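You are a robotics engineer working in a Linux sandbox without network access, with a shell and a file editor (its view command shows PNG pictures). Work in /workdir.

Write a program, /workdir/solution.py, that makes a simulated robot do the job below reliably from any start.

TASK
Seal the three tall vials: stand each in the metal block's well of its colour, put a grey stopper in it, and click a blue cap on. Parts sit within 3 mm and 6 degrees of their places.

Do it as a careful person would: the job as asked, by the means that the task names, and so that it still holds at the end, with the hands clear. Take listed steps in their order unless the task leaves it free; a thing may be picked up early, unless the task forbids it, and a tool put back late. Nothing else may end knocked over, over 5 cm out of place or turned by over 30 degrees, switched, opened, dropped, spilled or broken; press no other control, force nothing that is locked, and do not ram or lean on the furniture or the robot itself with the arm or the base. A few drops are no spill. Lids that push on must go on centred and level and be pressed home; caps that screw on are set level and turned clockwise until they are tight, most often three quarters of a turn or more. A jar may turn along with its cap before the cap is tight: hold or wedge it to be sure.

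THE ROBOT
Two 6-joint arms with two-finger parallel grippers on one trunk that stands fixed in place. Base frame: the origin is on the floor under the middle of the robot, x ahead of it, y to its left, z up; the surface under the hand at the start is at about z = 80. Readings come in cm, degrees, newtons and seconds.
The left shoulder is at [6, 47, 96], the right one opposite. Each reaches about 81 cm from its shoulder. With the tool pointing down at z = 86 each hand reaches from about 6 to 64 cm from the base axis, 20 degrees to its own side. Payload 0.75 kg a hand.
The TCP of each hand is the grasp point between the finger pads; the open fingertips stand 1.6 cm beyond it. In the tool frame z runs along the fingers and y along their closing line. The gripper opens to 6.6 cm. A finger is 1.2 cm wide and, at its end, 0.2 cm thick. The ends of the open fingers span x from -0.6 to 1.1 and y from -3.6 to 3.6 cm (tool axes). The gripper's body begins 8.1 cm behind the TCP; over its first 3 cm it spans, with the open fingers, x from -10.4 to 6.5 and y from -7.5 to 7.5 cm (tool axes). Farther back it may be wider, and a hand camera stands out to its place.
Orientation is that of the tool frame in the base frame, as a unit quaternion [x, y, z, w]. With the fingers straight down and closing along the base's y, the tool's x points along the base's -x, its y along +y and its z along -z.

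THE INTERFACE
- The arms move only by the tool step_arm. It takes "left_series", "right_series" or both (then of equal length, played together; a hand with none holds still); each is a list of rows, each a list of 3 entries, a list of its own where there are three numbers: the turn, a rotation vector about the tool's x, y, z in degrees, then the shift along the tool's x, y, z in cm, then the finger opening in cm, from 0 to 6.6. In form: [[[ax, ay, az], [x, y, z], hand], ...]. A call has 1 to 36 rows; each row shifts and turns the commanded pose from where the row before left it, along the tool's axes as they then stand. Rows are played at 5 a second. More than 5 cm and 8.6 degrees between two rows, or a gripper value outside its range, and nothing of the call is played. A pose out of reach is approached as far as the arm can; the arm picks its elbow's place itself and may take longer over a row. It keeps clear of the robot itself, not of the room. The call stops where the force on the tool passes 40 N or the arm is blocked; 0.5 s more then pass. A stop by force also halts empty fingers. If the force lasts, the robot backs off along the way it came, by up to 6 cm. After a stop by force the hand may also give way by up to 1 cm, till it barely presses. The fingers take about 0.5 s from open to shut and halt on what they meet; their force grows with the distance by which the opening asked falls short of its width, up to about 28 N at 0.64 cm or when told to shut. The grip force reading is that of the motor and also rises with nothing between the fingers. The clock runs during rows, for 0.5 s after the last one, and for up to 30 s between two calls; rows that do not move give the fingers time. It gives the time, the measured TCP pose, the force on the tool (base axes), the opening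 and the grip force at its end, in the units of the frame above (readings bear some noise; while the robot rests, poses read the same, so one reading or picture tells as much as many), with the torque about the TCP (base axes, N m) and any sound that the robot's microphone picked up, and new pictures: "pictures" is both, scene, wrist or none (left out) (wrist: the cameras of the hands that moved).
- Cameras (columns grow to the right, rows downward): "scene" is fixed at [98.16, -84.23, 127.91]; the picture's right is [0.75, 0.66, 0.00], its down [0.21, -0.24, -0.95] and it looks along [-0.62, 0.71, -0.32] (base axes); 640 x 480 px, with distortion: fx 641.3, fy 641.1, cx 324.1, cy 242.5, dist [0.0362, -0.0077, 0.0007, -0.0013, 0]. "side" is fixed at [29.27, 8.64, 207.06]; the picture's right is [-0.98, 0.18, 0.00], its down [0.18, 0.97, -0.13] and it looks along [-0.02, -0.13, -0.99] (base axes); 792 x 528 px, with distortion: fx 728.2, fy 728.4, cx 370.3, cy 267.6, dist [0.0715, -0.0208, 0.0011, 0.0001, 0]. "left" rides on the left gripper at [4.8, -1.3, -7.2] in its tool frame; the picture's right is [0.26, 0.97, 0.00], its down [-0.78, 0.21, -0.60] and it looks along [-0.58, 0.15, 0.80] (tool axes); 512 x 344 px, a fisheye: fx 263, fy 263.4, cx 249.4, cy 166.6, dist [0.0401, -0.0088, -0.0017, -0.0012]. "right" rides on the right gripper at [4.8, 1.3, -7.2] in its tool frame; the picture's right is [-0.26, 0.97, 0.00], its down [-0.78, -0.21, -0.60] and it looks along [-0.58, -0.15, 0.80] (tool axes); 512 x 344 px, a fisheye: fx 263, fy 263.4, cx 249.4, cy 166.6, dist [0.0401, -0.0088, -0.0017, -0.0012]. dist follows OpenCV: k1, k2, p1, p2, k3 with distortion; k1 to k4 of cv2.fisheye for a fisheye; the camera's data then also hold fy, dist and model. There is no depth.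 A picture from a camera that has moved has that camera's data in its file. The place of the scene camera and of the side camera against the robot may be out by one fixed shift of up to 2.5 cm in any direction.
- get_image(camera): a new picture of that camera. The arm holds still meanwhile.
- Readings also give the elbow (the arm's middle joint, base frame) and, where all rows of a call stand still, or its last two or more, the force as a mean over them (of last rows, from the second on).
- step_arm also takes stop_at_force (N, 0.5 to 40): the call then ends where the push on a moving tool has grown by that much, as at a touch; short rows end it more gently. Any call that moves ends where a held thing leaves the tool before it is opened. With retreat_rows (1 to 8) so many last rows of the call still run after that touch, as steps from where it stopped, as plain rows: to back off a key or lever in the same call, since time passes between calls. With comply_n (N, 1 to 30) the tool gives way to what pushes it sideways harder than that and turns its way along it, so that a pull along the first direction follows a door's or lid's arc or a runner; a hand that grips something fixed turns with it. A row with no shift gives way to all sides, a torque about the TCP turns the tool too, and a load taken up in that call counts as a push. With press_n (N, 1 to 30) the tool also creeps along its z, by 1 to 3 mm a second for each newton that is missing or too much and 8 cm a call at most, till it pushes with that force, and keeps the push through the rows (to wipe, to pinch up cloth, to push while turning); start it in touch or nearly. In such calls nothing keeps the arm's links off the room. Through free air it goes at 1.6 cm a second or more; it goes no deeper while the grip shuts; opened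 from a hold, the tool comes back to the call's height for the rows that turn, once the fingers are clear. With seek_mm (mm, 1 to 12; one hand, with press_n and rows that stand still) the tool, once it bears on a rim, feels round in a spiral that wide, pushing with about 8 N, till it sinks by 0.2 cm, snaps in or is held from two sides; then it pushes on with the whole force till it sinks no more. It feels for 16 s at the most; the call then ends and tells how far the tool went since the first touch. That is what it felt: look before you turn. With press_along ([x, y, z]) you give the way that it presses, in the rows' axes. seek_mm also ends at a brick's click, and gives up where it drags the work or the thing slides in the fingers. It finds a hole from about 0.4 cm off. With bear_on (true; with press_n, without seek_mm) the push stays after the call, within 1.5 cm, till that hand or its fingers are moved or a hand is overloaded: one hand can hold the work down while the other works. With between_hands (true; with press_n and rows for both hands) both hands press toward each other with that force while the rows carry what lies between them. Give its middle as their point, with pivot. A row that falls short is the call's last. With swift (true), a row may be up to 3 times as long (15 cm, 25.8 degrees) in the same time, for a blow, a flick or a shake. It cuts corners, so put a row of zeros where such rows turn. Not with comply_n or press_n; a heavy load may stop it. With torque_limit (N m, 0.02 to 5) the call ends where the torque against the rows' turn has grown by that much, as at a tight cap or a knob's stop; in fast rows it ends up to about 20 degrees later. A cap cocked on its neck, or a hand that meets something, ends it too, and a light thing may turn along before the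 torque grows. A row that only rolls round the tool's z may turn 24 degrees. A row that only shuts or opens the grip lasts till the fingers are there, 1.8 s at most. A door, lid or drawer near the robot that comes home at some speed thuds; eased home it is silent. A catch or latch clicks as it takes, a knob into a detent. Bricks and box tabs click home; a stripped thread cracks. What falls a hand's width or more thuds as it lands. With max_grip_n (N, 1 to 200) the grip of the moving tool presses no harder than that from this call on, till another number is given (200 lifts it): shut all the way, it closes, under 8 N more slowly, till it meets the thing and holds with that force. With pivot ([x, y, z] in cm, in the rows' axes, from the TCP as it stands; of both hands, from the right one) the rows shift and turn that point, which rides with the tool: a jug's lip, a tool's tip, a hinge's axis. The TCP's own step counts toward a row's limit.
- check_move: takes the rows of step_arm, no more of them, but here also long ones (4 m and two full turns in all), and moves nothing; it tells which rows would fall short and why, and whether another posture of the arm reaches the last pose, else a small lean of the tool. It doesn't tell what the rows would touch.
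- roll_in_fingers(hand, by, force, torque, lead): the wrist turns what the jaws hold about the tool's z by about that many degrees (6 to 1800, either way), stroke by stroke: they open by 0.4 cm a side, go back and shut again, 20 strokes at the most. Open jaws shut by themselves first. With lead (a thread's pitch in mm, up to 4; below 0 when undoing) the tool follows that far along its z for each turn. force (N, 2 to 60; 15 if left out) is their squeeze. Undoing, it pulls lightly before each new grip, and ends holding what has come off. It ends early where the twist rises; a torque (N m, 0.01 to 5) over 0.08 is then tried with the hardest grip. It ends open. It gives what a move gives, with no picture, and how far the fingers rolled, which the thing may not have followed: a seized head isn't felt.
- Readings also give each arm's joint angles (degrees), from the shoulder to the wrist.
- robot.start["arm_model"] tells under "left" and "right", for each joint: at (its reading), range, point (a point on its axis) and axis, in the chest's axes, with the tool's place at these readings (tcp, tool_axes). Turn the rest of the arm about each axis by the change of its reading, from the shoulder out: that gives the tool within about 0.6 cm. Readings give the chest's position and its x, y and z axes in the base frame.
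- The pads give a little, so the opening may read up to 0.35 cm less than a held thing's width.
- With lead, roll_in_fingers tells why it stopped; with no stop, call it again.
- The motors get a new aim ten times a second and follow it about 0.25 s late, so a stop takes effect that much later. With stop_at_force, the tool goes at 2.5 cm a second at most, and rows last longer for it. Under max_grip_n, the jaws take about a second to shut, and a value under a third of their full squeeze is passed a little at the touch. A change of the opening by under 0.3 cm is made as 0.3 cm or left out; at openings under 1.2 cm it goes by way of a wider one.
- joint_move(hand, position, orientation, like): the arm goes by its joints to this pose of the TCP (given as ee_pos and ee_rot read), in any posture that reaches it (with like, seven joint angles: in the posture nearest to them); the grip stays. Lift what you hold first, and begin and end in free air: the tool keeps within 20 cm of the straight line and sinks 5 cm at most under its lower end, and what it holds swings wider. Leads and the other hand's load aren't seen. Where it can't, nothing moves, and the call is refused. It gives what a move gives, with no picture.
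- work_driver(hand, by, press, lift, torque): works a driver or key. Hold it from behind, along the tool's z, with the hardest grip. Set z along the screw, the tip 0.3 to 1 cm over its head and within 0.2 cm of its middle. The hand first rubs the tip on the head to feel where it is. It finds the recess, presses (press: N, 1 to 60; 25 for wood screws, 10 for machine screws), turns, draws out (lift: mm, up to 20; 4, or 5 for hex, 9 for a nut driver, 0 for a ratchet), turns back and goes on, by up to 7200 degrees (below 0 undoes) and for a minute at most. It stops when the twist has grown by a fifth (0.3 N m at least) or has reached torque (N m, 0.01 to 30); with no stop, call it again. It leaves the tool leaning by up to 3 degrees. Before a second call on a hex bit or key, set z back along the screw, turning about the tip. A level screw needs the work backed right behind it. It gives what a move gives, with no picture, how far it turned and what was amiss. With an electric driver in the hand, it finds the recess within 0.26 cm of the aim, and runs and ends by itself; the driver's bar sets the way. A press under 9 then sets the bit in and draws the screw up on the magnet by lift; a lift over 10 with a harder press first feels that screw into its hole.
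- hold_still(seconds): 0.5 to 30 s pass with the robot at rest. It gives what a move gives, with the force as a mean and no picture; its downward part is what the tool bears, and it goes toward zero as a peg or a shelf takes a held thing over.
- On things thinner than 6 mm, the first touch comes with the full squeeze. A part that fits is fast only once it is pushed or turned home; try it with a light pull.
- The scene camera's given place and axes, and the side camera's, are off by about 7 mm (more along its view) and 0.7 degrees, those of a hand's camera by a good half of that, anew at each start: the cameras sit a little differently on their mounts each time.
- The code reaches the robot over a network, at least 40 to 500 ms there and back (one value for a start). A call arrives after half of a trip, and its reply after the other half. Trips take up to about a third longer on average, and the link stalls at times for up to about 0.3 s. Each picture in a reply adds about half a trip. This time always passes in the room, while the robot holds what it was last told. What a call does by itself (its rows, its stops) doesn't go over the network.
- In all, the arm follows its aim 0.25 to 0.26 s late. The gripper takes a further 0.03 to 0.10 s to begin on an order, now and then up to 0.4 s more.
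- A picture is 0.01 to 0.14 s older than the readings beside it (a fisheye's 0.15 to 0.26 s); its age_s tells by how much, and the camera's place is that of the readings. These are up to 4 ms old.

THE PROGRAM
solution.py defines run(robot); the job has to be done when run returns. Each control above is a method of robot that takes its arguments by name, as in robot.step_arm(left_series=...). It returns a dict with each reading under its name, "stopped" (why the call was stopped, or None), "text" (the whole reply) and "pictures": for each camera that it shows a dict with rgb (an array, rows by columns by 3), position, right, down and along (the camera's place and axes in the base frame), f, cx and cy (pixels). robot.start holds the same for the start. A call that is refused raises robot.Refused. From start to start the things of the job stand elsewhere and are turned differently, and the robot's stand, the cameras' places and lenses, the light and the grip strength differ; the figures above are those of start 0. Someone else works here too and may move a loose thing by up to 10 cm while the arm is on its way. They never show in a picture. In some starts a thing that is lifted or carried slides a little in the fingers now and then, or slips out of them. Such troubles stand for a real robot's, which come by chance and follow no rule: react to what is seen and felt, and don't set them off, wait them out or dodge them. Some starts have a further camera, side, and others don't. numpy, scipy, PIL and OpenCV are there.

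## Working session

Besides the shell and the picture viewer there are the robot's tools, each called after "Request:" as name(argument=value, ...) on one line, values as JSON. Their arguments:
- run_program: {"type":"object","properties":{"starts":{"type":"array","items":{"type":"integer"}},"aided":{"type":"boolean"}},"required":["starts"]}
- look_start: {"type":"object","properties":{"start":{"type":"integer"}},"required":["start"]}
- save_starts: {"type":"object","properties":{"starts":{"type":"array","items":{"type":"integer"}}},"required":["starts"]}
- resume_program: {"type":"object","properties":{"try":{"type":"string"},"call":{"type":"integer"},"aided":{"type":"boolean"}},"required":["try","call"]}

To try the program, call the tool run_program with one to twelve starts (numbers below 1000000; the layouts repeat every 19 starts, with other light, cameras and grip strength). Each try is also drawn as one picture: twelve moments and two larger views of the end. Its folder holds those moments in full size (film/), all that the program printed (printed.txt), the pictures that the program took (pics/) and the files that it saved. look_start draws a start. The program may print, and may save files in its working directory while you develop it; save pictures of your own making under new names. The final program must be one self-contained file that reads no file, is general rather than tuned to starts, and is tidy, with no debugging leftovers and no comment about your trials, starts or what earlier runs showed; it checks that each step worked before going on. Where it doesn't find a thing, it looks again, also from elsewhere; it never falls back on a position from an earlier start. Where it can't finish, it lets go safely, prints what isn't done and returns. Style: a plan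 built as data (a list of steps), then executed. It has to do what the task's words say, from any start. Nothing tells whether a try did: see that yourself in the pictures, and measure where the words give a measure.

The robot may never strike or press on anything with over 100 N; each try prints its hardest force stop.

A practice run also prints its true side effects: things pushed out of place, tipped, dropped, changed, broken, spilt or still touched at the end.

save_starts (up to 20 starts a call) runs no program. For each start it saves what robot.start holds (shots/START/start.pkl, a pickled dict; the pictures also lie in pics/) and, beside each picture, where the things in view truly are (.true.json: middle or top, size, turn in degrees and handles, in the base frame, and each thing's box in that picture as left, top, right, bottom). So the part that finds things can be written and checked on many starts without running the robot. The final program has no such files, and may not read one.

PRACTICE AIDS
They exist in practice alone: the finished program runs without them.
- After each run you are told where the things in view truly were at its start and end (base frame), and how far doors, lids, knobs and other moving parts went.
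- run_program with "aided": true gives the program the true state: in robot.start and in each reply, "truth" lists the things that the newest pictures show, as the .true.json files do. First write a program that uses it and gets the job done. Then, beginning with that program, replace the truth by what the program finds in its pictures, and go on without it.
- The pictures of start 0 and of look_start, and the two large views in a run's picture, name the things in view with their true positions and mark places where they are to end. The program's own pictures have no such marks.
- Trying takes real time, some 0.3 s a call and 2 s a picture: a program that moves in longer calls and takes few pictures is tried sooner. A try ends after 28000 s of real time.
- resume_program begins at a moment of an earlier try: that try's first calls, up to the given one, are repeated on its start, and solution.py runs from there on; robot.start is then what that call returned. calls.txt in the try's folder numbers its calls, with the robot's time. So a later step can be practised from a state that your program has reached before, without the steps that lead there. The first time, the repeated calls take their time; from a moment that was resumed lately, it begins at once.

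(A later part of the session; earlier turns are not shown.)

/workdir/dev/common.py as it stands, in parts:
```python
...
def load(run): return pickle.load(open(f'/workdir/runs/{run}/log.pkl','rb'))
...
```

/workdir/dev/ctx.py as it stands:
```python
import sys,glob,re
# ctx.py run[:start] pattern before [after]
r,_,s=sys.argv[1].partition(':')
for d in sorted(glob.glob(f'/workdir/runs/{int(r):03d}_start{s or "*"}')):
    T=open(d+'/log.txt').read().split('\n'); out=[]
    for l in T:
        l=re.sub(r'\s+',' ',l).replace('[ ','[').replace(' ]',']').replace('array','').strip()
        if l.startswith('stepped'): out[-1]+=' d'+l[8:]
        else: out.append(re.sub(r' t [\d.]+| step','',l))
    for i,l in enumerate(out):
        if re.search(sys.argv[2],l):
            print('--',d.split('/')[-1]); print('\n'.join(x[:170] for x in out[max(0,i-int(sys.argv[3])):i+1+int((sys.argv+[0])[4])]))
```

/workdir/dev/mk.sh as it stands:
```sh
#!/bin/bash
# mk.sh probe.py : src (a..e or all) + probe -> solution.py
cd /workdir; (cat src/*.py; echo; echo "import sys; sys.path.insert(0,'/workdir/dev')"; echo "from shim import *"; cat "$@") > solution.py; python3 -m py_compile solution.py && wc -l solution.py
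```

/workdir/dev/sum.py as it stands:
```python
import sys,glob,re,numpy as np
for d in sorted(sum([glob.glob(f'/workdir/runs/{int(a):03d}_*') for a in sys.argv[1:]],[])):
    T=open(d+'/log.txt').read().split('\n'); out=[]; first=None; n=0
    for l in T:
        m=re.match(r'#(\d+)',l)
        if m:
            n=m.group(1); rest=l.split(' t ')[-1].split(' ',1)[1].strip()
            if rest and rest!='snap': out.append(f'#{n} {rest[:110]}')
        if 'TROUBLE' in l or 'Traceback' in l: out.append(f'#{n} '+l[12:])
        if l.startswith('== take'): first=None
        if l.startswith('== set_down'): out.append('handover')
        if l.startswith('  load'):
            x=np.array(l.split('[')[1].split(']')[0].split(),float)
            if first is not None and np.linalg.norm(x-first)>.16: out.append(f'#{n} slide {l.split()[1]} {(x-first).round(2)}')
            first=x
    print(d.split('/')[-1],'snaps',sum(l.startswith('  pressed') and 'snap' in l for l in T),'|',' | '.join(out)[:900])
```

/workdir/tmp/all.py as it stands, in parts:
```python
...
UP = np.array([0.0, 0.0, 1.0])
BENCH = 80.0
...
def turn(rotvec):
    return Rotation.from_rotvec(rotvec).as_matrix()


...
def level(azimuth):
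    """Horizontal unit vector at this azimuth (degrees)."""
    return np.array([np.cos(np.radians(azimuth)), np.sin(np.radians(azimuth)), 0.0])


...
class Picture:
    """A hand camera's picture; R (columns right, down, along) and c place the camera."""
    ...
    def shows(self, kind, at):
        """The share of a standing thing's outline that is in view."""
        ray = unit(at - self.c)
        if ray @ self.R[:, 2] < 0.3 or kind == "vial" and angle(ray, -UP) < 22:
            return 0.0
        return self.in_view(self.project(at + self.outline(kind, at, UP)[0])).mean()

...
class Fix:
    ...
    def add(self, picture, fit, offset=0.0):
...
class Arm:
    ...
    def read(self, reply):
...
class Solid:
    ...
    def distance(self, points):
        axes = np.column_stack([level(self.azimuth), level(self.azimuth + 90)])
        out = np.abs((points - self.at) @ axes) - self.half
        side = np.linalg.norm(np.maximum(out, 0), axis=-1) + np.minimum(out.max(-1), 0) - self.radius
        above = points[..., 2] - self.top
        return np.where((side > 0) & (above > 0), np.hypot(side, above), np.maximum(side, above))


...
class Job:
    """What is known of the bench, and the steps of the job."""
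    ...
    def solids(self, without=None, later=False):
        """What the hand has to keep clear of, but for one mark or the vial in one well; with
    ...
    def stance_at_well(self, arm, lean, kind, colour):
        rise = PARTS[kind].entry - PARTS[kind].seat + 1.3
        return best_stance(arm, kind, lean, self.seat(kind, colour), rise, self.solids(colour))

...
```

```bash
cd /workdir; python3 dev/sum.py 24; python3 dev/ctx.py 24:60 "TROUBLE" 22 60 | cut -c1-190
```

```text
024_start55 snaps 3 | #74 slide vial [0.09 0.   0.28] | #392 the cap is no longer there
024_start56 snaps 3 | 
024_start57 snaps 3 | #155 slide vial [0.03 0.   0.16]
024_start58 snaps 3 | 
024_start59 snaps 3 | 
024_start60 snaps 3 | handover | #293 the stopper isn't seen to sit in its place
024_start61 snaps 3 | 
024_start62 snaps 3 | handover | #222 the stopper is no longer there
-- 024_start60
= feel_in stopper
#280 r 2 [53.92, -8.7, 91.22] F [5.1, 4.6, 2.6] w 1.7 33.2 d[-0.08 -0.02 0.03]
#281 r 2 [53.99, -8.67, 91.18] F [-3.6, -1.1, 0.8] w 1.7 33.3 d[-0.01 0.02 0.3]
#282 r 2 [54.08, -8.64, 90.97] F [2.3, 2.7, 4.5] w 1.7 32.8 d[0.1 0.03 0.1]
lowered [0.07 0.06 0.1] 4.5
settled [0.07 0.06 0.1]
#283 r 2 [54.06, -8.67, 90.65] F [0.8, 1.1, 2.5] w 1.7 33.7 d[0.04 0.01 0.06]
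#284 r 2 [54.07, -8.72, 90.34] F [3.0, 3.0, 2.6] w 1.7 32.5 d[0.01 -0.05 -0.01]
#285 r 2 [54.04, -8.72, 90.0] F [3.2, 1.8, 2.8] w 1.7 33.5 d[0.02 -0.02 -0.04]
#286 r 2 [54.07, -8.68, 89.97] F [2.3, -0.2, 4.8] w 1.7 32.9 d[0.03 0.04 0.25]
#287 r 2 [54.14, -8.54, 89.95] F [6.2, 4.8, 7.5] w 1.7 33.0 d[0.14 0.16 0.25]
lowered [0.15 0.17 0.52] 7.5
#288 r 2 P [54.15, -8.49, 89.95] F [6.0, 3.3, 7.9] w 1.7 32.8
load stopper [0.48 0. 1.23] seen [0.48 -0.01 1.23] at [54.96 -8.36 88.92] axis [-0.01 0. 1.] w 1.7 at-true (([0.76, -0.36, -0.05]), 1)
fix ring [54.79 -8.6 82.94] fit-fix [-0.06 -0.06 -0.01] 0.48 0.74 0.19 fix-true (([0.79, -0.3 , 0.14]), 0)
fix vial [54.8 -8.59 82.95] fit-fix [0.16 0.18 -0.21] 0.61 0.61 0.25 fix-true (([0.7 , -0.49, 0.05]), 2)
= let_go at [54.96 -8.36 88.92]
#289 r 3 [54.17, -8.5, 89.96] F [-1.4, 0.0, -0.4] w 3.42 0.2
#290 r 3 [53.84, -8.6, 90.58] F [-13.0, -8.3, -0.3] w 3.42 0.1 d[-0.35 -0.11 -0.6]
#291 r 4 [54.08, -8.76, 92.04] F [-8.5, -4.7, -3.3] w 3.42 0.0 d[0.07 -0.05 -0.03]
#292 r 2 P [54.11, -8.78, 92.07] F [-4.8, -2.4, -2.4] w 3.42 0.0
#293 r 2 [54.13, -8.77, 93.04] F [-5.6, -4.6, -4.0] w 3.42 0.1 d[0.02 0.02 0.02]
!!! TROUBLE the stopper isn't seen to sit in its place
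=== bring stopper green
== make_good stopper green
= overlook right lean 25 twist 23 cost 1.0
#294 r 2 [52.08, -10.46, 92.26] F [12.1, 8.7, 0.1] w 6.59 0.1
#295 r 2 P [51.99, -10.49, 92.27] F [13.6, 9.3, 1.2] w 6.59 0.1
fix ring [54.74 -8.65 82.86] fit-fix [-0.03 -0.03 0.07] 0.83 0.83 0.14 fix-true (([0.74, -0.35, 0.06]), 0)
fix vial [54.75 -8.63 82.88] fit-fix [-0.06 -0.05 0.13] 0.85 0.85 0.38 fix-true (([0.75, -0.43, 0.08]), 0)
== tamp
#296 r 2 [53.94, -8.88, 93.21] F [-12.2, -8.3, -2.3] w 1.22 0.1
#297 r 2 [54.3, -8.66, 92.54] F [-12.5, -9.8, -2.4] w 1.22 0.1 d[0.23 -0.09 0.08]
#298 r 2 [54.19, -8.49, 92.54] F [8.5, 4.9, 1.1] w 1.22 0.1 d[0.08 0.1 0.36]
#299 r 2 [54.09, -8.45, 92.31] F [10.9, 6.5, 1.9] w 1.22 0.1 d[-0.01 0.1 0.13]
#300 r 2 [53.92, -8.58, 91.76] F [11.3, 8.5, 1.4] w 1.22 0.0 d[-0.16 -0.04 -0.27]
#301 r 2 [54.07, -8.48, 91.65] F [5.3, 5.2, 2.7] w 1.22 0.0 d[0.04 0.09 0.19]
#302 r 2 [54.08, -8.49, 91.56] F [6.1, 5.8, 1.9] w 1.22 0.2 d[0.02 0.06 0.1]
lowered [0.02 0.08 0.1] 1.9
settled [0.02 0.08 0.1]
#303 r 2 [54.22, -8.55, 91.55] F [4.7, 3.4, 2.8] w 1.22 0.1 d[0.16 0. 0.31]
#304 r 2 [54.05, -8.67, 91.04] F [7.8, 5.3, 1.1] w 1.22 0.1 d[-0.05 -0.11 -0.11]
#305 r 2 [54.06, -8.63, 90.63] F [6.3, 2.6, 1.9] w 1.22 0.2 d[0. -0.05 -0.05]
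#306 r 2 [54.13, -8.52, 90.45] F [8.5, 6.8, 4.2] w 1.22 0.1 d[0.08 0.07 0.16]
#307 r 2 [54.13, -8.48, 90.45] F [2.5, -0.4, 4.6] w 1.22 0.5 d[0.07 0.08 0.25]
#308 r 2 [54.18, -8.41, 90.43] F [8.4, 6.2, 7.6] w 1.22 0.2 d[0.12 0.15 0.23]
lowered [0.14 0.17 0.48] 7.6
press from [0.14 0.17 0.38]
#309 r 4 [54.04, -8.57, 90.38] F [-2.9, -1.8, 7.8] w 1.22 0.2
#310 r 4 [54.08, -8.55, 90.37] F [8.3, 6.1, 13.3] w 1.22 0.5
#311 r 4 [54.0, -8.63, 90.42] F [-11.3, -7.3, 2.7] w 1.22 0.2
pressed [-0.06 -0.06 0.37]
#312 r 4 [54.03, -8.77, 91.27] F [-10.0, -7.0, -2.7] w 1.22 0.0 d[-0.05 -0.21 -0.69]
#313 r 3 [53.98, -8.84, 92.75] F [-4.5, -2.9, -4.4] w 1.22 0.0 d[-0.05 -0.06 -0.27]
= tamped True
= overlook right lean 25 twist 23 cost 1.0
#314 r 2 [51.79, -10.43, 92.2] F [13.4, 9.0, 0.4] w 6.59 0.0
#315 r 2 P [51.7, -10.43, 92.22] F [13.1, 9.9, 0.3] w 6.59 0.1
= made good True
=== bring stopper yellow
== take stopper grey [33.04 -31.16 81.17] right lean 10 twist 0 cost 0.1
= overlook right lean 10 twist 0 cost 0.1
#316 r 10 [31.73, -28.64, 93.4] F [5.9, 4.4, -1.4] w 3.39 0.1
#317 r 2 P [31.63, -28.72, 93.35] F [5.9, 3.8, -1.1] w 3.39 0.2
fix stopper [33.01 -31.14 81.26] fit-fix [-0.12 0.01 0.39] 1.00 1.00 0.17 fix-true (([0.71, -0.24, 0.09]), 0)
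#318 r 1 [32.83, -31.18, 93.5] F [6.3, 4.9, -1.0] w 3.39 0.1
#319 r 8 [32.65, -31.05, 84.04] F [2.1, -0.8, 3.0] w 3.39 0.0 d[0.14 0.13 -0.21]
#320 r 2 P [32.63, -31.06, 84.0] F [2.1, 0.0, 3.4] w 3.39 0.0
fix stopper [32.96 -31.19 81.27] fit-fix [-0.04 -0.03 0.05] 0.97 0.97 0.22 fix-true (([0.66, -0.29, 0.1]), 0)
#321 r 2 [32.6, -31.15, 83.41] F [1.0, 2.0, 3.3] w 3.39 0.0 d[0.13 0.08 0.05]
#322 r 2 P [32.59, -31.17, 83.39] F [0.3, 1.9, 2.7] w 3.39 0.0
fix stopper [32.95 -31.19 81.28] fit-fix [-0.02 -0.01 0.02] 1.00 1.00 0.14 fix-true (([0.65, -0.29, 0.11]), 0)
#323 r 2 [32.49, -31.24, 83.09] F [1.8, 1.1, 2.7] w 3.39 0.0 d[-0. -0.02 0.04]
#324 r 2 [32.57, -31.19, 82.6] F [1.1, 0.3, 3.0] w 3.39 0.0 d[0.08 0.05 -0.13]
#325 r 2 [32.52, -31.21, 82.46] F [1.1, 0.4, 2.9] w 3.39 0.0 d[0.03 0.02 0.09]
lowered [0.05 0.03 0.09] 2.9
settled [0.05 0.03 0.09]
#326 r 3 [32.51, -31.25, 82.37] F [3.1, 1.3, 5.3] w 1.7 32.9
#327 r 2 P [32.51, -31.24, 82.37] F [-0.4, -1.6, 5.1] w 1.7 32.8
load stopper [0.41 0. 1.23] seen [0.39 -0. 1.26] at [32.98 -31.21 81.24] axis [-0. 0. 1.] w 1.7 at-true (([0.68, -0.31, 0.07]), 0)
#328 r 6 [32.54, -31.15, 86.14] F [0.8, -1.7, -5.4] w 1.7 33.1 d[0.07 0.09 0.23]
#329 r 7 [32.61, -31.24, 93.6] F [-1.0, 1.1, -5.3] w 1.7 33.0 d[0.19 -0. -0.25]
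== insert yellow
```

```bash
cd /workdir; awk 'length>100{print FILENAME": "FNR": "length}' src/*.py; cat > dev/fake.py <<'E'
# practice only: makes the program believe that things stand elsewhere (as if they had been moved)
G=np.random.default_rng(int.from_bytes(__import__('os').urandom(4),'little')); DONE=set()
def _shift():
    return level(G.uniform(0,360))*G.uniform(1.0,10)
_choose=Job.choose
def choose(j,kind,colour):
    if (kind,colour) not in DONE and G.random()<PMOVE:
        mark=_choose(j,kind,colour)[0]; old=mark.at
        for _ in range(20):
            x=old+_shift()
            if x[0]>20 and min(s.distance(np.r_[x[:2],BENCH]) for s in j.solids(mark))>2.5:
                mark.at=x
                try: r=_choose(j,kind,colour)
                except Trouble: r=None
                if r and r[0] is mark:
                    log('FAKE move',kind,old,'believed',x); DONE.add((kind,colour)); return r
                mark.at=old
    DONE.add((kind,colour))
    return _choose(j,kind,colour)
Job.choose=choose
_insert=Job.insert
def insert(j,colour):
    key=('b',j.load.kind,colour)
    if key not in DONE and G.random()<PBLOCK:
        old=dict(j.wells); mid=old['green']
        for _ in range(20):
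            d=_shift(); Q=turn(UP*G.uniform(-.25,.25)); f=lambda x: mid+d+Q@(x-mid)
            j.wells={c:f(x) for c,x in old.items()}
            if j.stance_at_well(j.load.arm,j.load.lean,j.load.kind,colour):
                for m in j.survey.marks:
                    if m.kind=='ring': m.at=f(m.at)
                log('FAKE block',d); break
            j.wells=old
    DONE.add(key)
    return _insert(j,colour)
Job.insert=insert
PMOVE,PBLOCK=.35,.25
E
sed -i "s/        if l.startswith('== take'): first=None/        if l.startswith('FAKE'): out.append(l[:18])\n&/; s/\[:900\]/[:1500]/" dev/sum.py; dev/mk.sh dev/trace.py dev/fake.py
```

```text
src/b_vision.py: 234: 103
src/d_survey.py: 118: 101
src/d_survey.py: 162: 101
src/f_room.py: 36: 101
src/g_job.py: 286: 102
src/g_job.py: 331: 102
src/g_job.py: 455: 102
src/g_job.py: 494: 103
src/g_job.py: 500: 103
1689 solution.py
```

Request:
run_program(starts=[0,2,4,7,10,13], aided=true)

```text
start 0: the program ran to its end; ended at 1338 s after 755 calls; force stops 0; side effects: none; picture: runs/025_start0/film.png
truly, at the start (base frame, cm): sealing block middle [43.5, -4.6, 81.4], turned -79.0 degrees; wood headspace vial middle [26.7, -12.8, 83.7], turned 30.0 degrees; rubber stopper middle [43.3, -27.0, 80.7], turned 95.0 degrees; cork headspace vial middle [23.8, 13.7, 83.7], turned 160.0 degrees; rubber stopper middle [32.6, -0.9, 80.7], turned 77.0 degrees; resin headspace vial middle [26.2, 7.8, 83.7], turned 40.0 degrees; rubber stopper middle [42.4, 13.3, 80.7], turned 31.0 degrees; snap cap middle [32.6, 6.5, 80.7], turned 54.0 degrees; snap cap middle [23.3, -24.5, 80.7], turned -64.0 degrees; snap cap middle [24.9, -2.3, 80.7], turned 113.0 degrees; vial holder middle [31.5, 20.0, 80.8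], turned -90.0 degrees; stopper holder middle [35.0, -18.0, 80.4], turned -90.0 degrees; bowl of water middle [55.0, 25.0, 82.5], turned -90.0 degrees; top drawer middle [49.8, -3.0, 64.1], slid to 0.0 (shut 0.0, open 44.5); bench cloth middle [55.8, -25.2, 80.1], its own corners [[45.5, -15.2, 80.1], [45.6, -34.9, 80.1], [65.4, -34.9, 80.1], [65.3, -15.1, 80.1]], 100% lying open
truly, at the end (base frame, cm): sealing block middle [43.5, -4.6, 81.4], turned -79.0 degrees; wood headspace vial middle [42.4, 0.8, 84.6], turned 22.0 degrees; rubber stopper middle [44.5, -10.0, 88.2], turned 141.0 degrees; cork headspace vial middle [43.4, -4.6, 84.6], turned 112.0 degrees; rubber stopper middle [43.5, -4.6, 88.2], turned 80.0 degrees; resin headspace vial middle [44.5, -10.0, 84.6], turned 34.0 degrees; rubber stopper middle [42.5, 0.8, 88.2], turned 25.0 degrees; snap cap middle [42.4, 0.8, 88.5], turned 57.0 degrees; snap cap middle [23.3, -24.4, 80.7], turned -62.0 degrees; snap cap middle [43.4, -4.6, 88.5], turned 115.0 degrees; vial holder middle [31.5, 20.0, 80.8], turned -90.0 degrees; stopper holder middle [35.0, -18.0, 80.4], turned -90.0 degrees
truly, parts that move: top drawer slides from 0 (shut) to 445 (open) mm: 0 at the start, 0 to 0 on the way, 0 at the end; balance power key slides from 0 (shut) to 2 (open) mm: -0 at the start, -0 to -0 on the way, -0 at the end; tare key slides from 0 (shut) to 2 (open) mm: -0 at the start, -0 to -0 on the way, -0 at the end; second drawer slides from 0 (shut) to 445 (open) mm: 0 at the start, 0 to 0 on the way, 0 at the end
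the vial is no longer there
the block is nowhere to be seen
the block is nowhere to be seen
the block is nowhere to be seen
the block has been moved
the green well has to be reached in another way
the block has been moved
the block has been moved
the block is nowhere to be seen
the block is nowhere to be seen
the block is nowhere to be seen
the block is nowhere to be seen
the block is nowhere to be seen
the block is nowhere to be seen
not done: the cap at the yellow well

start 2: the program ran to its end; ended at 630 s after 432 calls; force stops 0; side effects: none; picture: runs/025_start2/film.png
truly, at the start (base frame, cm): sealing block middle [46.0, 19.2, 81.4], turned -97.0 degrees; wood headspace vial middle [30.2, 45.0, 83.7], turned 65.0 degrees; rubber stopper middle [47.1, -3.6, 80.7], turned 128.0 degrees; cork headspace vial middle [37.5, 18.4, 83.7], turned -61.0 degrees; rubber stopper middle [29.2, -5.5, 80.7], turned 99.0 degrees; resin headspace vial middle [43.9, 46.2, 83.7], turned -18.0 degrees; rubber stopper middle [33.4, -5.3, 80.7], turned 4.0 degrees; snap cap middle [29.3, 3.4, 80.7], turned -32.0 degrees; snap cap middle [36.7, 10.6, 80.7], turned 13.0 degrees; snap cap middle [27.6, 23.1, 80.7], turned 23.0 degrees; stopper holder middle [40.0, -3.0, 80.4], turned -90.0 degrees; bench cloth middle [60.8, -10.2, 80.1], its own corners [[50.5, -0.2, 80.1], [50.6, -19.9, 80.1], [70.4, -19.9, 80.1], [70.3, -0.2, 80.1]], 100% lying open; vial holder middle [36.5, 35.0, 80.8], turned -90.0 degrees
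truly, at the end (base frame, cm): sealing block middle [46.0, 19.2, 81.4], turned -97.0 degrees; wood headspace vial middle [46.7, 24.6, 84.6], turned -2.0 degrees; rubber stopper middle [46.7, 24.6, 88.2], turned 125.0 degrees; cork headspace vial middle [46.0, 19.2, 84.6], turned -82.0 degrees; rubber stopper middle [45.3, 13.6, 88.2], turned 55.0 degrees; resin headspace vial middle [45.3, 13.7, 84.6], turned -56.0 degrees; rubber stopper middle [46.0, 19.2, 88.2], turned 0.0 degrees; snap cap middle [45.3, 13.7, 88.5], turned -30.0 degrees; snap cap middle [46.7, 24.6, 88.5], turned -39.0 degrees; snap cap middle [46.0, 19.2, 88.5], turned 7.0 degrees; vial holder middle [36.5, 35.0, 80.8], turned -90.0 degrees
truly, parts that move: top drawer slides from 0 (shut) to 445 (open) mm: 0 at the start, 0 to 0 on the way, 0 at the end; balance power key slides from 0 (shut) to 2 (open) mm: -0 at the start, -0 to -0 on the way, -0 at the end; tare key slides from 0 (shut) to 2 (open) mm: -0 at the start, -0 to -0 on the way, -0 at the end; second drawer slides from 0 (shut) to 445 (open) mm: 0 at the start, 0 to 0 on the way, 0 at the end
the block has been moved
the stopper is no longer there
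the block has been moved
the stopper is no longer there
the stopper is no longer there

start 4: the program ran to its end; ended at 1800 s after 961 calls; force stops 0; side effects: none; picture: runs/025_start4/film.png
truly, at the start (base frame, cm): sealing block middle [51.7, -8.8, 81.4], turned 4.0 degrees; wood headspace vial middle [39.0, 3.5, 83.7], turned -18.0 degrees; rubber stopper middle [36.4, -24.4, 80.7], turned 165.0 degrees; cork headspace vial middle [49.5, 21.3, 83.7], turned 131.0 degrees; rubber stopper middle [38.3, -12.1, 80.7], turned -17.0 degrees; resin headspace vial middle [50.8, 8.0, 83.7], turned -157.0 degrees; rubber stopper middle [38.6, -16.2, 80.7], turned 137.0 degrees; snap cap middle [38.4, -2.0, 80.7], turned -48.0 degrees; snap cap middle [46.6, 0.2, 80.7], turned -169.0 degrees; snap cap middle [33.1, -1.7, 80.7], turned 70.0 degrees; vial holder middle [41.5, 15.0, 80.8], turned -90.0 degrees; stopper holder middle [45.0, -23.0, 80.4], turned -90.0 degrees; bowl of water middle [65.0, 20.0, 82.5], turned -90.0 degrees; bench cloth middle [65.8, -30.2, 80.1], its own corners [[55.5, -20.2, 80.1], [55.6, -39.9, 80.1], [75.4, -39.9, 80.1], [75.3, -20.2, 80.1]], 100% lying open
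truly, at the end (base frame, cm): sealing block middle [51.6, -8.8, 81.4], turned 4.0 degrees; wood headspace vial middle [46.1, -9.2, 84.6], turned -36.0 degrees; rubber stopper middle [46.1, -9.2, 88.2], turned 155.0 degrees; cork headspace vial middle [51.6, -8.8, 84.6], turned 132.0 degrees; rubber stopper middle [57.1, -8.4, 88.2], turned -71.0 degrees; resin headspace vial middle [57.1, -8.4, 84.6], turned 150.0 degrees; rubber stopper middle [51.6, -8.8, 88.2], turned 124.0 degrees; snap cap middle [38.4, -2.0, 80.7], turned -48.0 degrees; snap cap middle [46.7, 0.3, 80.7], turned -166.0 degrees; snap cap middle [33.1, -1.7, 80.7], turned 70.0 degrees; stopper holder middle [45.0, -23.0, 80.4], turned -90.0 degrees
truly, parts that move: balance power key slides from 0 (shut) to 2 (open) mm: -0 at the start, -0 to -0 on the way, -0 at the end; tare key slides from 0 (shut) to 2 (open) mm: -0 at the start, -0 to -0 on the way, -0 at the end
the block has been moved
the block is nowhere to be seen
the block is nowhere to be seen
the block is nowhere to be seen
the block is nowhere to be seen
the block is nowhere to be seen
the block is nowhere to be seen
the block is nowhere to be seen
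the block is nowhere to be seen
the block is nowhere to be seen
the block is nowhere to be seen
the block is nowhere to be seen
the block is nowhere to be seen
the block is nowhere to be seen
the block is nowhere to be seen
the block is nowhere to be seen
the block is nowhere to be seen
the block is nowhere to be seen
the block is nowhere to be seen
not done: the cap at the red well
not done: the cap at the green well
not done: the cap at the yellow well

start 7: the program ran to its end; ended at 1521 s after 772 calls; force stops 0; side effects: none; picture: runs/025_start7/film.png
truly, at the start (base frame, cm): sealing block middle [42.6, 5.1, 81.4], turned -93.0 degrees; wood headspace vial middle [29.8, 9.4, 83.7], turned -26.0 degrees; rubber stopper middle [26.2, 17.3, 80.7], turned 169.0 degrees; cork headspace vial middle [34.8, 9.9, 83.7], turned 107.0 degrees; rubber stopper middle [23.6, -3.8, 80.7], turned -10.0 degrees; resin headspace vial middle [40.5, 18.4, 83.7], turned 35.0 degrees; rubber stopper middle [35.9, 4.3, 80.7], turned -13.0 degrees; snap cap middle [40.8, -22.6, 80.7], turned -128.0 degrees; snap cap middle [43.1, -13.7, 80.7], turned 18.0 degrees; snap cap middle [29.8, 2.0, 80.7], turned 43.0 degrees; stopper holder middle [35.0, -13.0, 80.4], turned -90.0 degrees; vial holder middle [31.5, 25.0, 80.8], turned -90.0 degrees; bench cloth middle [55.8, -20.2, 80.1], its own corners [[45.5, -10.2, 80.1], [45.6, -29.9, 80.1], [65.4, -29.9, 80.1], [65.3, -10.1, 80.1]], 100% lying open; bowl of water middle [55.0, 30.0, 82.5], turned -90.0 degrees
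truly, at the end (base frame, cm): sealing block middle [42.6, 5.1, 81.4], turned -93.0 degrees; wood headspace vial middle [42.9, 10.6, 84.6], turned -33.0 degrees; rubber stopper middle [42.5, 5.1, 88.2], turned 116.0 degrees; cork headspace vial middle [42.6, 5.1, 84.6], turned 61.0 degrees; rubber stopper middle [42.9, 10.6, 88.2], turned -8.0 degrees; resin headspace vial middle [42.2, -0.4, 84.6], turned 22.0 degrees; rubber stopper middle [42.2, -0.4, 88.2], turned -70.0 degrees; snap cap middle [42.2, -0.4, 88.5], turned -84.0 degrees; snap cap middle [43.3, -13.6, 80.7], turned 27.0 degrees; snap cap middle [29.7, 2.0, 80.7], turned 22.0 degrees; vial holder middle [31.5, 25.0, 80.8], turned -90.0 degrees
truly, parts that move: balance power key slides from 0 (shut) to 2 (open) mm: -0 at the start, -0 to -0 on the way, -0 at the end; tare key slides from 0 (shut) to 2 (open) mm: -0 at the start, -0 to -0 on the way, -0 at the end
the vial is no longer there
the vial is no longer there
the cap is no longer there
the block has been moved
the cap is no longer there
the block is nowhere to be seen
the cap doesn't go in
the red well has to be reached in another way
the block is nowhere to be seen
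the block is nowhere to be seen
the block is nowhere to be seen
the block is nowhere to be seen
the block is nowhere to be seen
the block is nowhere to be seen
the block is nowhere to be seen
the block is nowhere to be seen
not done: the cap at the red well
not done: the cap at the green well

start 10: the program ran to its end; ended at 653 s after 442 calls; force stops 0; side effects: none; picture: runs/025_start10/film.png
truly, at the start (base frame, cm): sealing block middle [40.7, 12.9, 81.4], turned -15.0 degrees; wood headspace vial middle [35.2, 31.0, 83.7], turned 11.0 degrees; rubber stopper middle [53.0, 20.6, 80.7], turned -98.0 degrees; cork headspace vial middle [48.7, 33.3, 83.7], turned -98.0 degrees; rubber stopper middle [52.9, -6.2, 80.7], turned 132.0 degrees; resin headspace vial middle [48.0, 40.2, 83.7], turned 99.0 degrees; rubber stopper middle [37.7, -1.6, 80.7], turned -89.0 degrees; snap cap middle [35.8, -7.0, 80.7], turned 127.0 degrees; snap cap middle [53.7, 13.0, 80.7], turned -76.0 degrees; snap cap middle [50.7, 3.3, 80.7], turned 110.0 degrees; stopper holder middle [45.0, -8.0, 80.4], turned -90.0 degrees; vial holder middle [41.5, 30.0, 80.8], turned -90.0 degrees; bench cloth middle [65.8, -15.2, 80.1], its own corners [[55.5, -5.2, 80.1], [55.6, -24.9, 80.1], [75.4, -24.9, 80.1], [75.3, -5.2, 80.1]], 100% lying open; bowl of water middle [65.0, 35.0, 82.5], turned -90.0 degrees
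truly, at the end (base frame, cm): sealing block middle [40.7, 12.9, 81.4], turned -15.0 degrees; wood headspace vial middle [35.4, 14.3, 84.6], turned -6.0 degrees; rubber stopper middle [40.7, 12.9, 88.2], turned -113.0 degrees; cork headspace vial middle [40.8, 12.9, 84.6], turned -123.0 degrees; rubber stopper middle [35.4, 14.3, 88.2], turned 155.0 degrees; resin headspace vial middle [46.0, 11.6, 84.6], turned 46.0 degrees; rubber stopper middle [46.0, 11.5, 88.2], turned -64.0 degrees; snap cap middle [40.8, 12.9, 88.5], turned 157.0 degrees; snap cap middle [46.0, 11.6, 88.5], turned -24.0 degrees; snap cap middle [35.4, 14.3, 88.5], turned 139.0 degrees; vial holder middle [41.5, 30.0, 80.8], turned -90.0 degrees
truly, parts that move: balance power key slides from 0 (shut) to 2 (open) mm: -0 at the start, -0 to -0 on the way, -0 at the end; tare key slides from 0 (shut) to 2 (open) mm: -0 at the start, -0 to -0 on the way, -0 at the end
the vial is no longer there
the block has been moved
the cap is no longer there

start 13: the program ran to its end; ended at 1281 s after 727 calls; force stops 0; side effects: none; picture: runs/025_start13/film.png
truly, at the start (base frame, cm): sealing block middle [42.7, -1.3, 81.4], turned -86.0 degrees; wood headspace vial middle [29.4, -1.0, 83.7], turned 57.0 degrees; rubber stopper middle [25.1, 0.1, 80.7], turned 112.0 degrees; cork headspace vial middle [24.6, 19.9, 83.7], turned -120.0 degrees; rubber stopper middle [31.2, -19.8, 80.7], turned -115.0 degrees; resin headspace vial middle [27.7, 6.4, 83.7], turned 119.0 degrees; rubber stopper middle [35.3, -1.4, 80.7], turned -122.0 degrees; snap cap middle [40.7, 15.2, 80.7], turned -69.0 degrees; snap cap middle [41.6, -21.3, 80.7], turned -56.0 degrees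; snap cap middle [25.5, -24.3, 80.7], turned 129.0 degrees; vial holder middle [31.5, 20.0, 80.8], turned -90.0 degrees; stopper holder middle [35.0, -18.0, 80.4], turned -90.0 degrees; bowl of water middle [55.0, 25.0, 82.5], turned -90.0 degrees; bench cloth middle [55.8, -25.2, 80.1], its own corners [[45.5, -15.2, 80.1], [45.6, -34.9, 80.1], [65.4, -34.9, 80.1], [65.3, -15.2, 80.1]], 100% lying open; marker pen middle [73.5, 15.0, 80.9], turned -78.0 degrees
truly, at the end (base frame, cm): sealing block middle [42.7, -1.3, 81.4], turned -86.0 degrees; wood headspace vial middle [42.2, 4.2, 84.6], turned 84.0 degrees; rubber stopper middle [42.2, 4.2, 88.2], turned 127.0 degrees; cork headspace vial middle [42.7, -1.3, 84.6], turned -120.0 degrees; rubber stopper middle [43.0, -6.8, 88.2], turned -67.0 degrees; resin headspace vial middle [43.0, -6.8, 84.6], turned 103.0 degrees; rubber stopper middle [42.7, -1.3, 88.2], turned -90.0 degrees; snap cap middle [42.2, 4.2, 88.5], turned -76.0 degrees; snap cap middle [43.0, -6.8, 88.5], turned -39.0 degrees; snap cap middle [42.7, -1.3, 88.5], turned 128.0 degrees; vial holder middle [31.5, 20.0, 80.8], turned -90.0 degrees; stopper holder middle [35.0, -18.0, 80.4], turned -90.0 degrees
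truly, parts that move: right glass door slides from 0 (shut) to 150 (open) mm: 0 at the start, 0 to 0 on the way, 0 at the end; balance power key slides from 0 (shut) to 2 (open) mm: -0 at the start, -0 to -0 on the way, -0 at the end; tare key slides from 0 (shut) to 2 (open) mm: -0 at the start, -0 to -0 on the way, -0 at the end
the vial is no longer there
the block has been moved
the block has been moved
the block has been moved
the block has been moved
the cap is no longer there
the block is nowhere to be seen
the cap doesn't go in
the red well has to be reached in another way
the block is nowhere to be seen
the block is nowhere to be seen
the block is nowhere to be seen
the green well has to be reached in another way
the block has been moved
```

```bash
cd /workdir; python3 dev/sum.py 25 | cut -c1-900; cat dev/show.py; grep -n "FAKE block\|TROUBLE" runs/025_start4/log.txt | head -5
```

```text
025_start0 snaps 2 | FAKE move vial [23 | #100 the vial is no longer there | FAKE block [-1.02  | #227 the block is nowhere to be seen | #261 the block is nowhere to be seen | #295 the block is nowhere to be seen | FAKE block [3.03 6 | #302 the block has been moved | #302 the green well has to be reached in another way | handover | FAKE block [-6.43  | #377 the block has been moved | FAKE block [-9.49  | #496 the block has been moved | FAKE block [-2.55  | #570 the block is nowhere to be seen | #604 the block is nowhere to be seen | #638 the block is nowhere to be seen | #672 the block is nowhere to be seen | #706 the block is nowhere to be seen | #740 the block is nowhere to be seen | handover
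025_start10 snaps 3 | FAKE move vial [48 | #63 the vial is no longer there | FAKE block [1.82 0 | #359 the block has been moved | FAKE move cap [50. | #391 the cap is no longer there
025_start13 snaps 3 | FAKE move vial [28 | #106 the vial is no longer there | FAKE block [-4.5   | #132 the block has been moved | FAKE block [-6.76  | #182 the block has been moved | FAKE block [2.38 0 | #234 the block has been moved | FAKE block [-5.57  | #316 the block has been moved | FAKE move cap [ 24 | #342 the cap is no longer there | FAKE block [-1.34  | #390 the block is nowhere to be seen | #441 the cap doesn't go in | #442 the red well has to be reached in another way | handover | #543 the block is nowhere to be seen | #577 the block is nowhere to be seen | #611 the block is nowhere to be seen | #611 the green well has to be reached in another way | handover | #698 the block has been moved
025_start2 snaps 3 | FAKE block [5.53 0 | #114 the block has been moved | FAKE move stopper  | #183 the stopper is no longer there | FAKE block [6.1  5 | #212 the block has been moved | FAKE move stopper  | #238 the stopper is no longer there | FAKE move stopper  | #279 the stopper is no longer there
025_start4 snaps 0 | FAKE block [ 4.09  | #246 the block has been moved | FAKE block [-1.46  | #347 the block is nowhere to be seen | #382 the block is nowhere to be seen | #417 the block is nowhere to be seen | #452 the block is nowhere to be seen | #488 the block is nowhere to be seen | #524 the block is nowhere to be seen | #558 the block is nowhere to be seen | #592 the block is nowhere to be seen | #626 the block is nowhere to be seen | #661 the block is nowhere to be seen | #696 the block is nowhere to be seen | #731 the block is nowhere to be seen | #767 the block is nowhere to be seen | #803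 the block is nowhere to be seen | #839 the block is nowhere to be seen | #872 the block is nowhere to be seen | #906 the block is nowhere to be seen | #940 the block is nowhere to be seen | handover
025_start7 snaps 1 | FAKE move vial [40 | #63 the vial is no longer there | FAKE move vial [34 | #109 the vial is no longer there | FAKE move cap [ 41 | #303 the cap is no longer there | FAKE block [-8.9   | #328 the block has been moved | FAKE move cap [ 43 | #361 the cap is no longer there | FAKE block [-2.15  | #409 the block is nowhere to be seen | #412 slide cap [0.19 0.   0.14] | #450 the cap doesn't go in | #451 the red well has to be reached in another way | handover | #515 the block is nowhere to be seen | #549 the block is nowhere to be seen | #584 the block is nowhere to be seen | #619 the block is nowhere to be seen | #654 the block is nowhere to be seen | #688 the block is nowhere to be seen | #722 the block is nowhere to be seen | #756 the block is nowhere to be seen | handover
import sys,cv2,glob,pickle,numpy as np
# show.py cols scale [x0,y0,x1,y1] run:start n1 n2 ... run:start n ...
cols=int(sys.argv[1]); k=float(sys.argv[2]); ims=[]; box=None
for a in sys.argv[3:]:
    if ',' in a: box=list(map(int,a.split(','))); continue
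    if ':' in a: r,s=a.split(':'); L=pickle.load(open(f'/workdir/runs/{int(r):03d}_start{s}/log.pkl','rb')); continue
    for p in L[int(a)][2]['pictures'].values():
        im=np.ascontiguousarray(p['rgb'][:,:,::-1])
        if box: im=im[box[1]:box[3],box[0]:box[2]]
        im=cv2.resize(im,None,fx=k,fy=k,interpolation=cv2.INTER_CUBIC); cv2.putText(im,f'{s}#{a}',(3,14),0,.5,(0,0,255),1); ims.append(im)
H=max(i.shape[0] for i in ims);W=max(i.shape[1] for i in ims)
ims=[cv2.copyMakeBorder(i,0,H-i.shape[0],0,W-i.shape[1],0) for i in ims]; ims+=[ims[0]*0]*(-len(ims)%cols)
cv2.imwrite('/workdir/tmp/a.png',np.vstack([np.hstack(ims[i:i+cols]) for i in range(0,len(ims),cols)]))
489:FAKE block [ 4.09 -6.04  0.  ]
501:!!! TROUBLE the block has been moved
663:FAKE block [-1.46  0.5   0.  ]
704:!!! TROUBLE the block is nowhere to be seen
747:!!! TROUBLE the block is nowhere to be seen
```

```bash
cd /workdir; sed -n 663,690p runs/025_start4/log.txt | cut -c1-150; python3 dev/show.py 3 0.9 25:4 $(sed -n 663,704p runs/025_start4/log.txt | grep " P " | cut -d' ' -f1 | tr -d '#' | head -9)
```

```text
FAKE block [-1.46  0.5   0.  ]
== insert yellow
= overlook right lean 25 twist 0 cost 1.1
#314 step r 7  [51.42, -2.7, 92.61] F [12.0, 13.2, -0.1] w 2.42 33.2 t 461.8   
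#315 step r 2 P [51.26, -2.69, 92.57] F [2.8, 2.7, -3.6] w 2.42 33.1 t 462.8   
  load cap [0.51 0.   1.22] seen [ 0.51 -0.    1.23] at [51.   -3.4  90.89] axis [0.03 0.03 1.  ] w 2.42 at-true (array([-0.6 , -0.2 ,  0.09]), 2)
#316 step r 3  [47.27, 1.39, 93.44] F [-7.2, -11.1, -2.7] w 2.42 32.7 t 464.3   
#317 step r 2 P [47.27, 1.4, 93.46] F [-7.0, -10.0, -3.2] w 2.42 33.1 t 465.3   
  load cap [0.51 0.   1.21] seen [0.52 0.   1.2 ] at [47.12  0.65 91.79] axis [0.02 0.02 1.  ] w 2.42 at-true (array([-0.58, -0.15,  0.09]), 1)
#318 step r 6  [55.31, -11.26, 92.85] F [13.1, 10.2, 0.4] w 2.42 32.8 t 467.3   
#319 step r 2 P [55.27, -11.25, 92.82] F [12.5, 9.4, -0.2] w 2.42 33.0 t 468.3   
  load cap [0.52 0.   1.22] seen [0.52 0.   1.22] at [ 54.83 -11.83  91.14] axis [0.03 0.02 1.  ] w 2.42 at-true (array([-0.67, -0.23,  0.14]), 2)
#320 step r 3  [55.23, -11.27, 93.82] F [-0.5, 0.0, -5.1] w 2.42 33.1 t 469.8   
  stepped [-0.04 -0.02 -0.06]
#321 step r 16  [26.9, -51.92, 104.46] F [3.4, 0.7, 2.8] w 2.42 33.0 t 473.6   
#322 step l 17  [42.08, 10.74, 95.18] F [-5.8, 6.2, -0.8] w 6.6 0.2 t 477.6   
#323 step l 2 P [42.16, 10.72, 95.22] F [-3.0, 5.4, 0.9] w 6.6 0.0 t 478.6   
#324 step l 6  [40.6, 2.59, 97.64] F [-7.5, 7.4, -1.9] w 6.6 0.0 t 480.6   
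#325 step l 2 P [40.57, 2.56, 97.68] F [-7.8, 8.9, -1.7] w 6.6 0.1 t 481.6   
#326 step l 11  [32.13, 3.98, 96.31] F [5.3, -9.6, -0.3] w 6.6 0.0 t 484.6   
#327 step l 2 P [32.14, 4.05, 96.29] F [6.0, -10.0, 0.3] w 6.6 0.0 t 485.6   
#328 step l 16  [48.26, 18.15, 99.56] F [-11.4, 5.8, -3.5] w 6.6 0.1 t 489.6   
#329 step l 2 P [48.26, 18.16, 99.55] F [-8.0, 4.3, -3.3] w 6.6 0.1 t 490.6   
#330 step l 11  [38.33, 16.08, 95.79] F [9.0, -7.0, 0.9] w 6.6 0.0 t 493.7   
#331 step l 2 P [38.29, 16.11, 95.76] F [8.7, -6.6, 0.8] w 6.6 0.0 t 494.7   
#332 step l 6  [26.02, -1.78, 100.44] F [-5.4, 10.7, -3.2] w 6.6 0.0 t 496.7   
#333 step l 2 P [26.06, -1.8, 100.46] F [-4.2, 11.0, -2.8] w 6.6 0.0 t 497.7   
#334 step l 7  [18.32, 5.73, 102.85] F [3.2, -9.2, 1.1] w 6.6 0.1 t 500.0   
```

View /workdir/tmp/a.png

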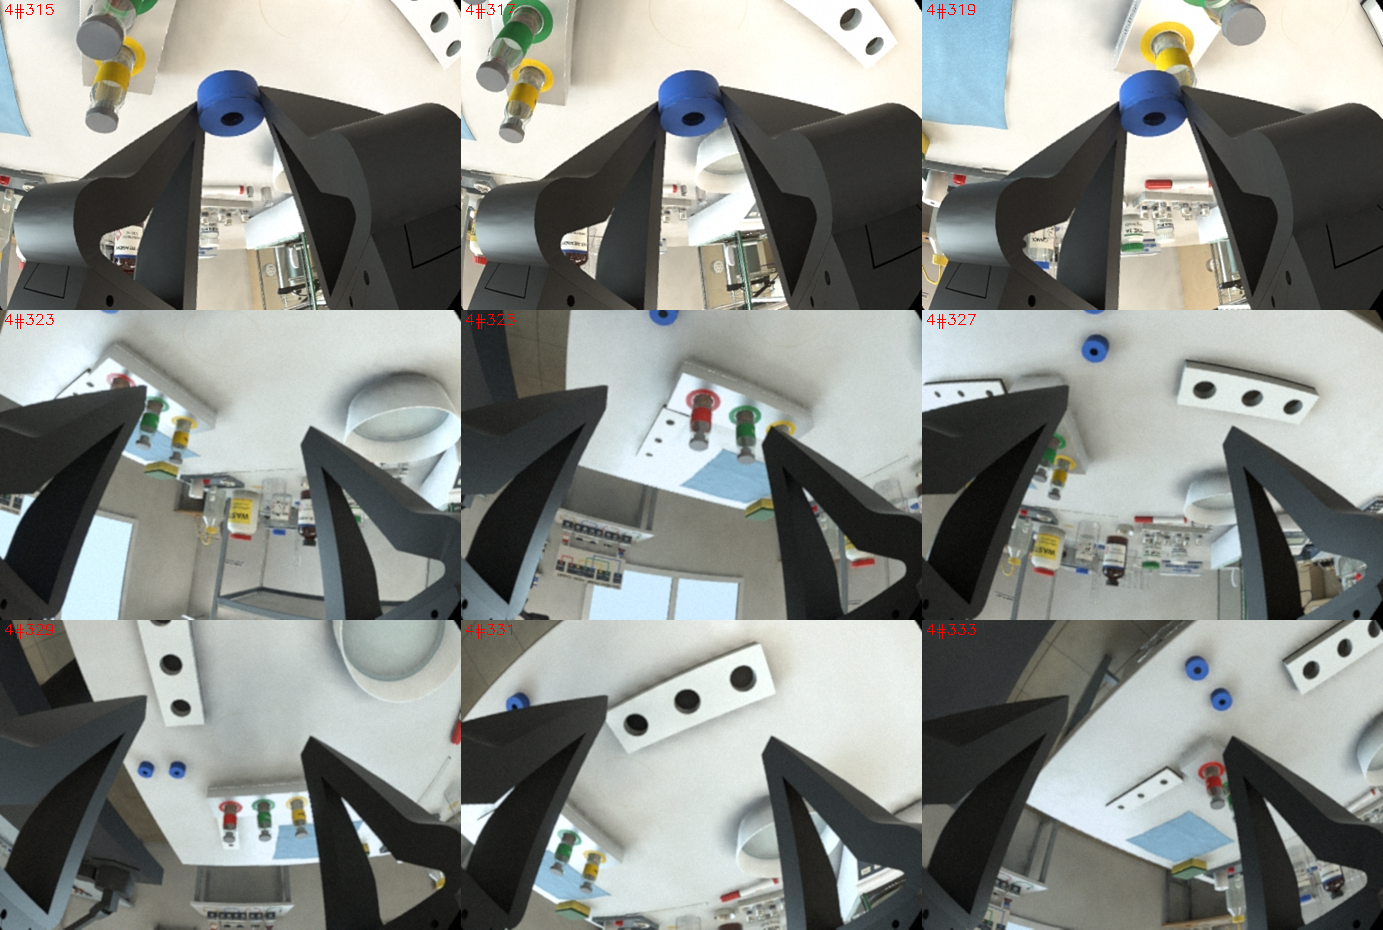

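```bash
cd /workdir; awk '/^#409/,/^#425/' runs/025_start7/log.txt | grep -v "^#\|stepped" | cut -c1-170;  awk '/^#390/,/^#410/' runs/025_start13/log.txt | grep -v "^#\|stepped" | cut -c1-170; cat dev/zoomfit.py | head -30
```

```text
!!! TROUBLE the block is nowhere to be seen
=== bring cap green
== insert green
= overlook right lean 25 twist 23 cost 1.0
  load cap [0.51 0.   1.3 ] seen [0.57 0.01 1.19] at [35.94  5.83 92.39] axis [0.01 0.02 1.  ] w 2.41 at-true (array([ 0.14,  0.43, -0.01]), 1)
  fix flange [41.14  4.48 82.75] fit-fix [ 0.08  0.05 -0.1 ] 0.67 0.67 0.32 fix-true (array([-1.46, -0.62, -0.05]), 0)
  load cap [0.56 0.   1.22] seen [0.6  0.03 1.14] at [40.92  4.57 91.29] axis [0.01 0.02 1.  ] w 2.41 at-true (array([0.12, 0.47, 0.09]), 1)
  fix flange [41.84  4.57 82.34] fit-fix [ 0.11 -0.25  0.2 ] 0.48 0.63 0.38 fix-true (array([-0.76, -0.53, -0.46]), 0)
  load cap [0.57 0.   1.19] seen [0.59 0.04 1.16] at [41.74  4.58 90.1 ] axis [0.01 0.03 1.  ] w 2.41 at-true (array([0.14, 0.38, 0.1 ]), 1)
  fix flange [42.01  4.55 82.22] fit-fix [ 0.07 -0.24  0.13] 0.50 0.85 0.33 fix-true (array([-0.59, -0.55, -0.58]), 0)
= feel_in cap
  lowered [0.05 0.02 0.45] 5.1 
  settled [0.05 0.02 0.45]
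!!! TROUBLE the block is nowhere to be seen
=== bring cap green
== insert green
= overlook right lean 10 twist 0 cost 0.2
  load cap [0.47 0.   1.24] seen [ 0.51 -0.02  1.18] at [36.92  1.5  92.14] axis [0.01 0.01 1.  ] w 2.41 at-true (array([-0.68,  0.1 , -0.06]), 1)
  fix flange [40.6  -1.33 82.78] fit-fix [ 0.03  0.   -0.05] 0.66 0.66 0.23 fix-true (array([-2.1 , -0.03, -0.02]), 0)
  load cap [0.5 0.  1.2] seen [ 0.53 -0.01  1.15] at [40.19 -1.12 91.41] axis [0.01 0.02 1.  ] w 2.41 at-true (array([-0.71,  0.08,  0.01]), 1)
  fix flange [40.99 -1.53 82.5 ] fit-fix [ 0.11 -0.19  0.1 ] 0.41 0.78 0.21 fix-true (array([-1.71, -0.23, -0.3 ]), 0)
  load cap [0.51 0.   1.19] seen [ 0.52 -0.01  1.18] at [41.07 -1.44 90.44] axis [0.01 0.01 1.  ] w 2.41 at-true (array([-0.73,  0.06,  0.04]), 0)
  fix flange [41.15 -1.59 82.34] fit-fix [ 0.03 -0.18  0.2 ] 0.40 0.94 0.22 fix-true (array([-1.55, -0.29, -0.46]), 0)
= feel_in cap
  lowered [0.17 0.13 0.25] 9.1 
from common import *
# zoomfit.py kind run:start n ...  -> outline at the expected place; green = edge found
kind=sys.argv[1]; ims=[]
for a in sys.argv[2:]:
    if ':' in a:
        r,s=a.split(':'); d=f'/workdir/runs/{int(r):03d}_start{s}'; S=pickle.load(open(d+'/sights.pkl','rb')); L=pickle.load(open(d+'/log.pkl','rb')); continue
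    s=min((s for s in S if s['kind']==kind),key=lambda s:abs(s['n']-int(a))); a=s['n']
    pic=Picture(list(L[s['n']][2]['pictures'].values())[0]); pic.c,pic.R=s['c'],s['R']; pic.hidden=np.unpackbits(s['hidden']).reshape(pic.hidden.shape)
    fit=pic.sight(kind,s['colour'],s['at'],s['axis']) or pic.fit(kind,s['colour'],s['at'],s['axis'],3.0); at=fit.centre if fit else s['at']
    P,N=pic.outline(kind,at,s['axis']); uv=pic.project(at+P); off,found=pic.edges(s['colour'],uv,N,2.0); vis=pic.in_view(uv)
    k=4; u0=np.clip((uv.mean(0)-50).astype(int),0,[412,244])
    im=cv2.resize(np.clip(pic.rgb,0,255).astype(np.uint8)[u0[1]:u0[1]+100,u0[0]:u0[0]+100,::-1],None,fx=k,fy=k,interpolation=cv2.INTER_CUBIC).copy()
    for u,o,f,v in zip((uv-u0+.5)*k-.5,off,found,vis): cv2.circle(im,tuple(np.round(u).astype(int)),2,(128,128,128) if not v else (0,255,0) if f and abs(o)<.9 else (0,255,255) if f else (0,0,255),-1)
    cv2.putText(im,f'{a} {fit and round(fit.agreement,2)}',(3,14),0,.5,(0,0,255),1); ims.append(im); print(a,fit and fit.centre-s['at'])
sheet(ims,4)
```

```bash
cd /workdir; python3 - <<'E'
import glob,re,collections,numpy as np
C=collections.Counter(); Z=[]; 
for f in sorted(glob.glob('runs/02[1-4]*/log.txt')):
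    T=open(f).read().split('\n'); i=0
    for i,l in enumerate(T):
        if l.startswith('== insert'):
            looks=[]; kind=None; z=None
            for x in T[i+1:]:
                if x.startswith('= feel_in') or 'TROUBLE' in x: break
                if x.startswith('  load'): looks.append([]); kind=x.split()[1]
                if x.startswith('  fix'):
                    looks[-1].append(x.split()[1][0]); z=float(x.split('[')[1].split(']')[0].split()[2])
            key=(kind,' '.join(''.join(x) or '-' for x in looks[:-2]))
            C[key]+=1
            if z: Z.append(z)
            if key[1].endswith(' f') or key[1]=='f': print(f,i,looks)
for k,v in sorted(C.items()): print(k,v)
print(np.percentile(Z,[0,1,10,50,90,99,100]))
E
```

```text
('cap', 'rv') 1
('cap', 'rvf') 85
('cap', 'vf') 3
('stopper', 'rv') 89
('vial', 'r') 90
[82.78 82.81 82.86 82.92 82.98 83.04 83.08]
```

```bash
cd /workdir/dev; python3 - <<'E'
from common import *
import collections
C=collections.Counter()
for d in sorted(glob.glob('/workdir/runs/02[34]_*')):
    S=pickle.load(open(d+'/sights.pkl','rb')); L=pickle.load(open(d+'/log.pkl','rb'))
    by=collections.defaultdict(list)
    for s in S: by[s['n']].append(s)
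    for n,ss in by.items():
        r=[s for s in ss if s['kind']=='ring']
        if not r: continue
        v=[s for s in ss[ss.index(r[0]) if 0 else [id(x) for x in ss].index(id(r[0])):] if s['kind']=='vial']
        s=r[0]; pic=Picture(list(L[n][2]['pictures'].values())[0]); pic.c,pic.R=s['c'],s['R']; pic.hidden=np.unpackbits(s['hidden']).reshape(pic.hidden.shape)
        sh=max([pic.shows('ring',s['at'])]+[pic.shows('vial',x['at']) for x in v]); ok=s['ok'] or any(x['ok'] for x in v)
        C[(bool(v),round(np.floor(sh*10)/10,1),ok)]+=1
        if not ok and sh>.5: print(d[-11:],n,round(sh,2),bool(v),[ (x['kind'],x['ok']) for x in ss])
for k in sorted(C): print(k,C[k],end='; ')
E
```

```text
(False, np.float64(0.1), False) 2; (False, np.float64(0.2), False) 1; (False, np.float64(0.2), True) 4; (False, np.float64(0.3), True) 3; (False, np.float64(0.4), True) 5; (False, np.float64(0.5), True) 17; (False, np.float64(0.6), True) 21; (False, np.float64(0.7), True) 91; (False, np.float64(1.0), True) 48; (True, np.float64(0.6), True) 4; (True, np.float64(0.7), True) 13; (True, np.float64(0.8), True) 13; (True, np.float64(0.9), True) 2; (True, np.float64(1.0), True) 298; 
```

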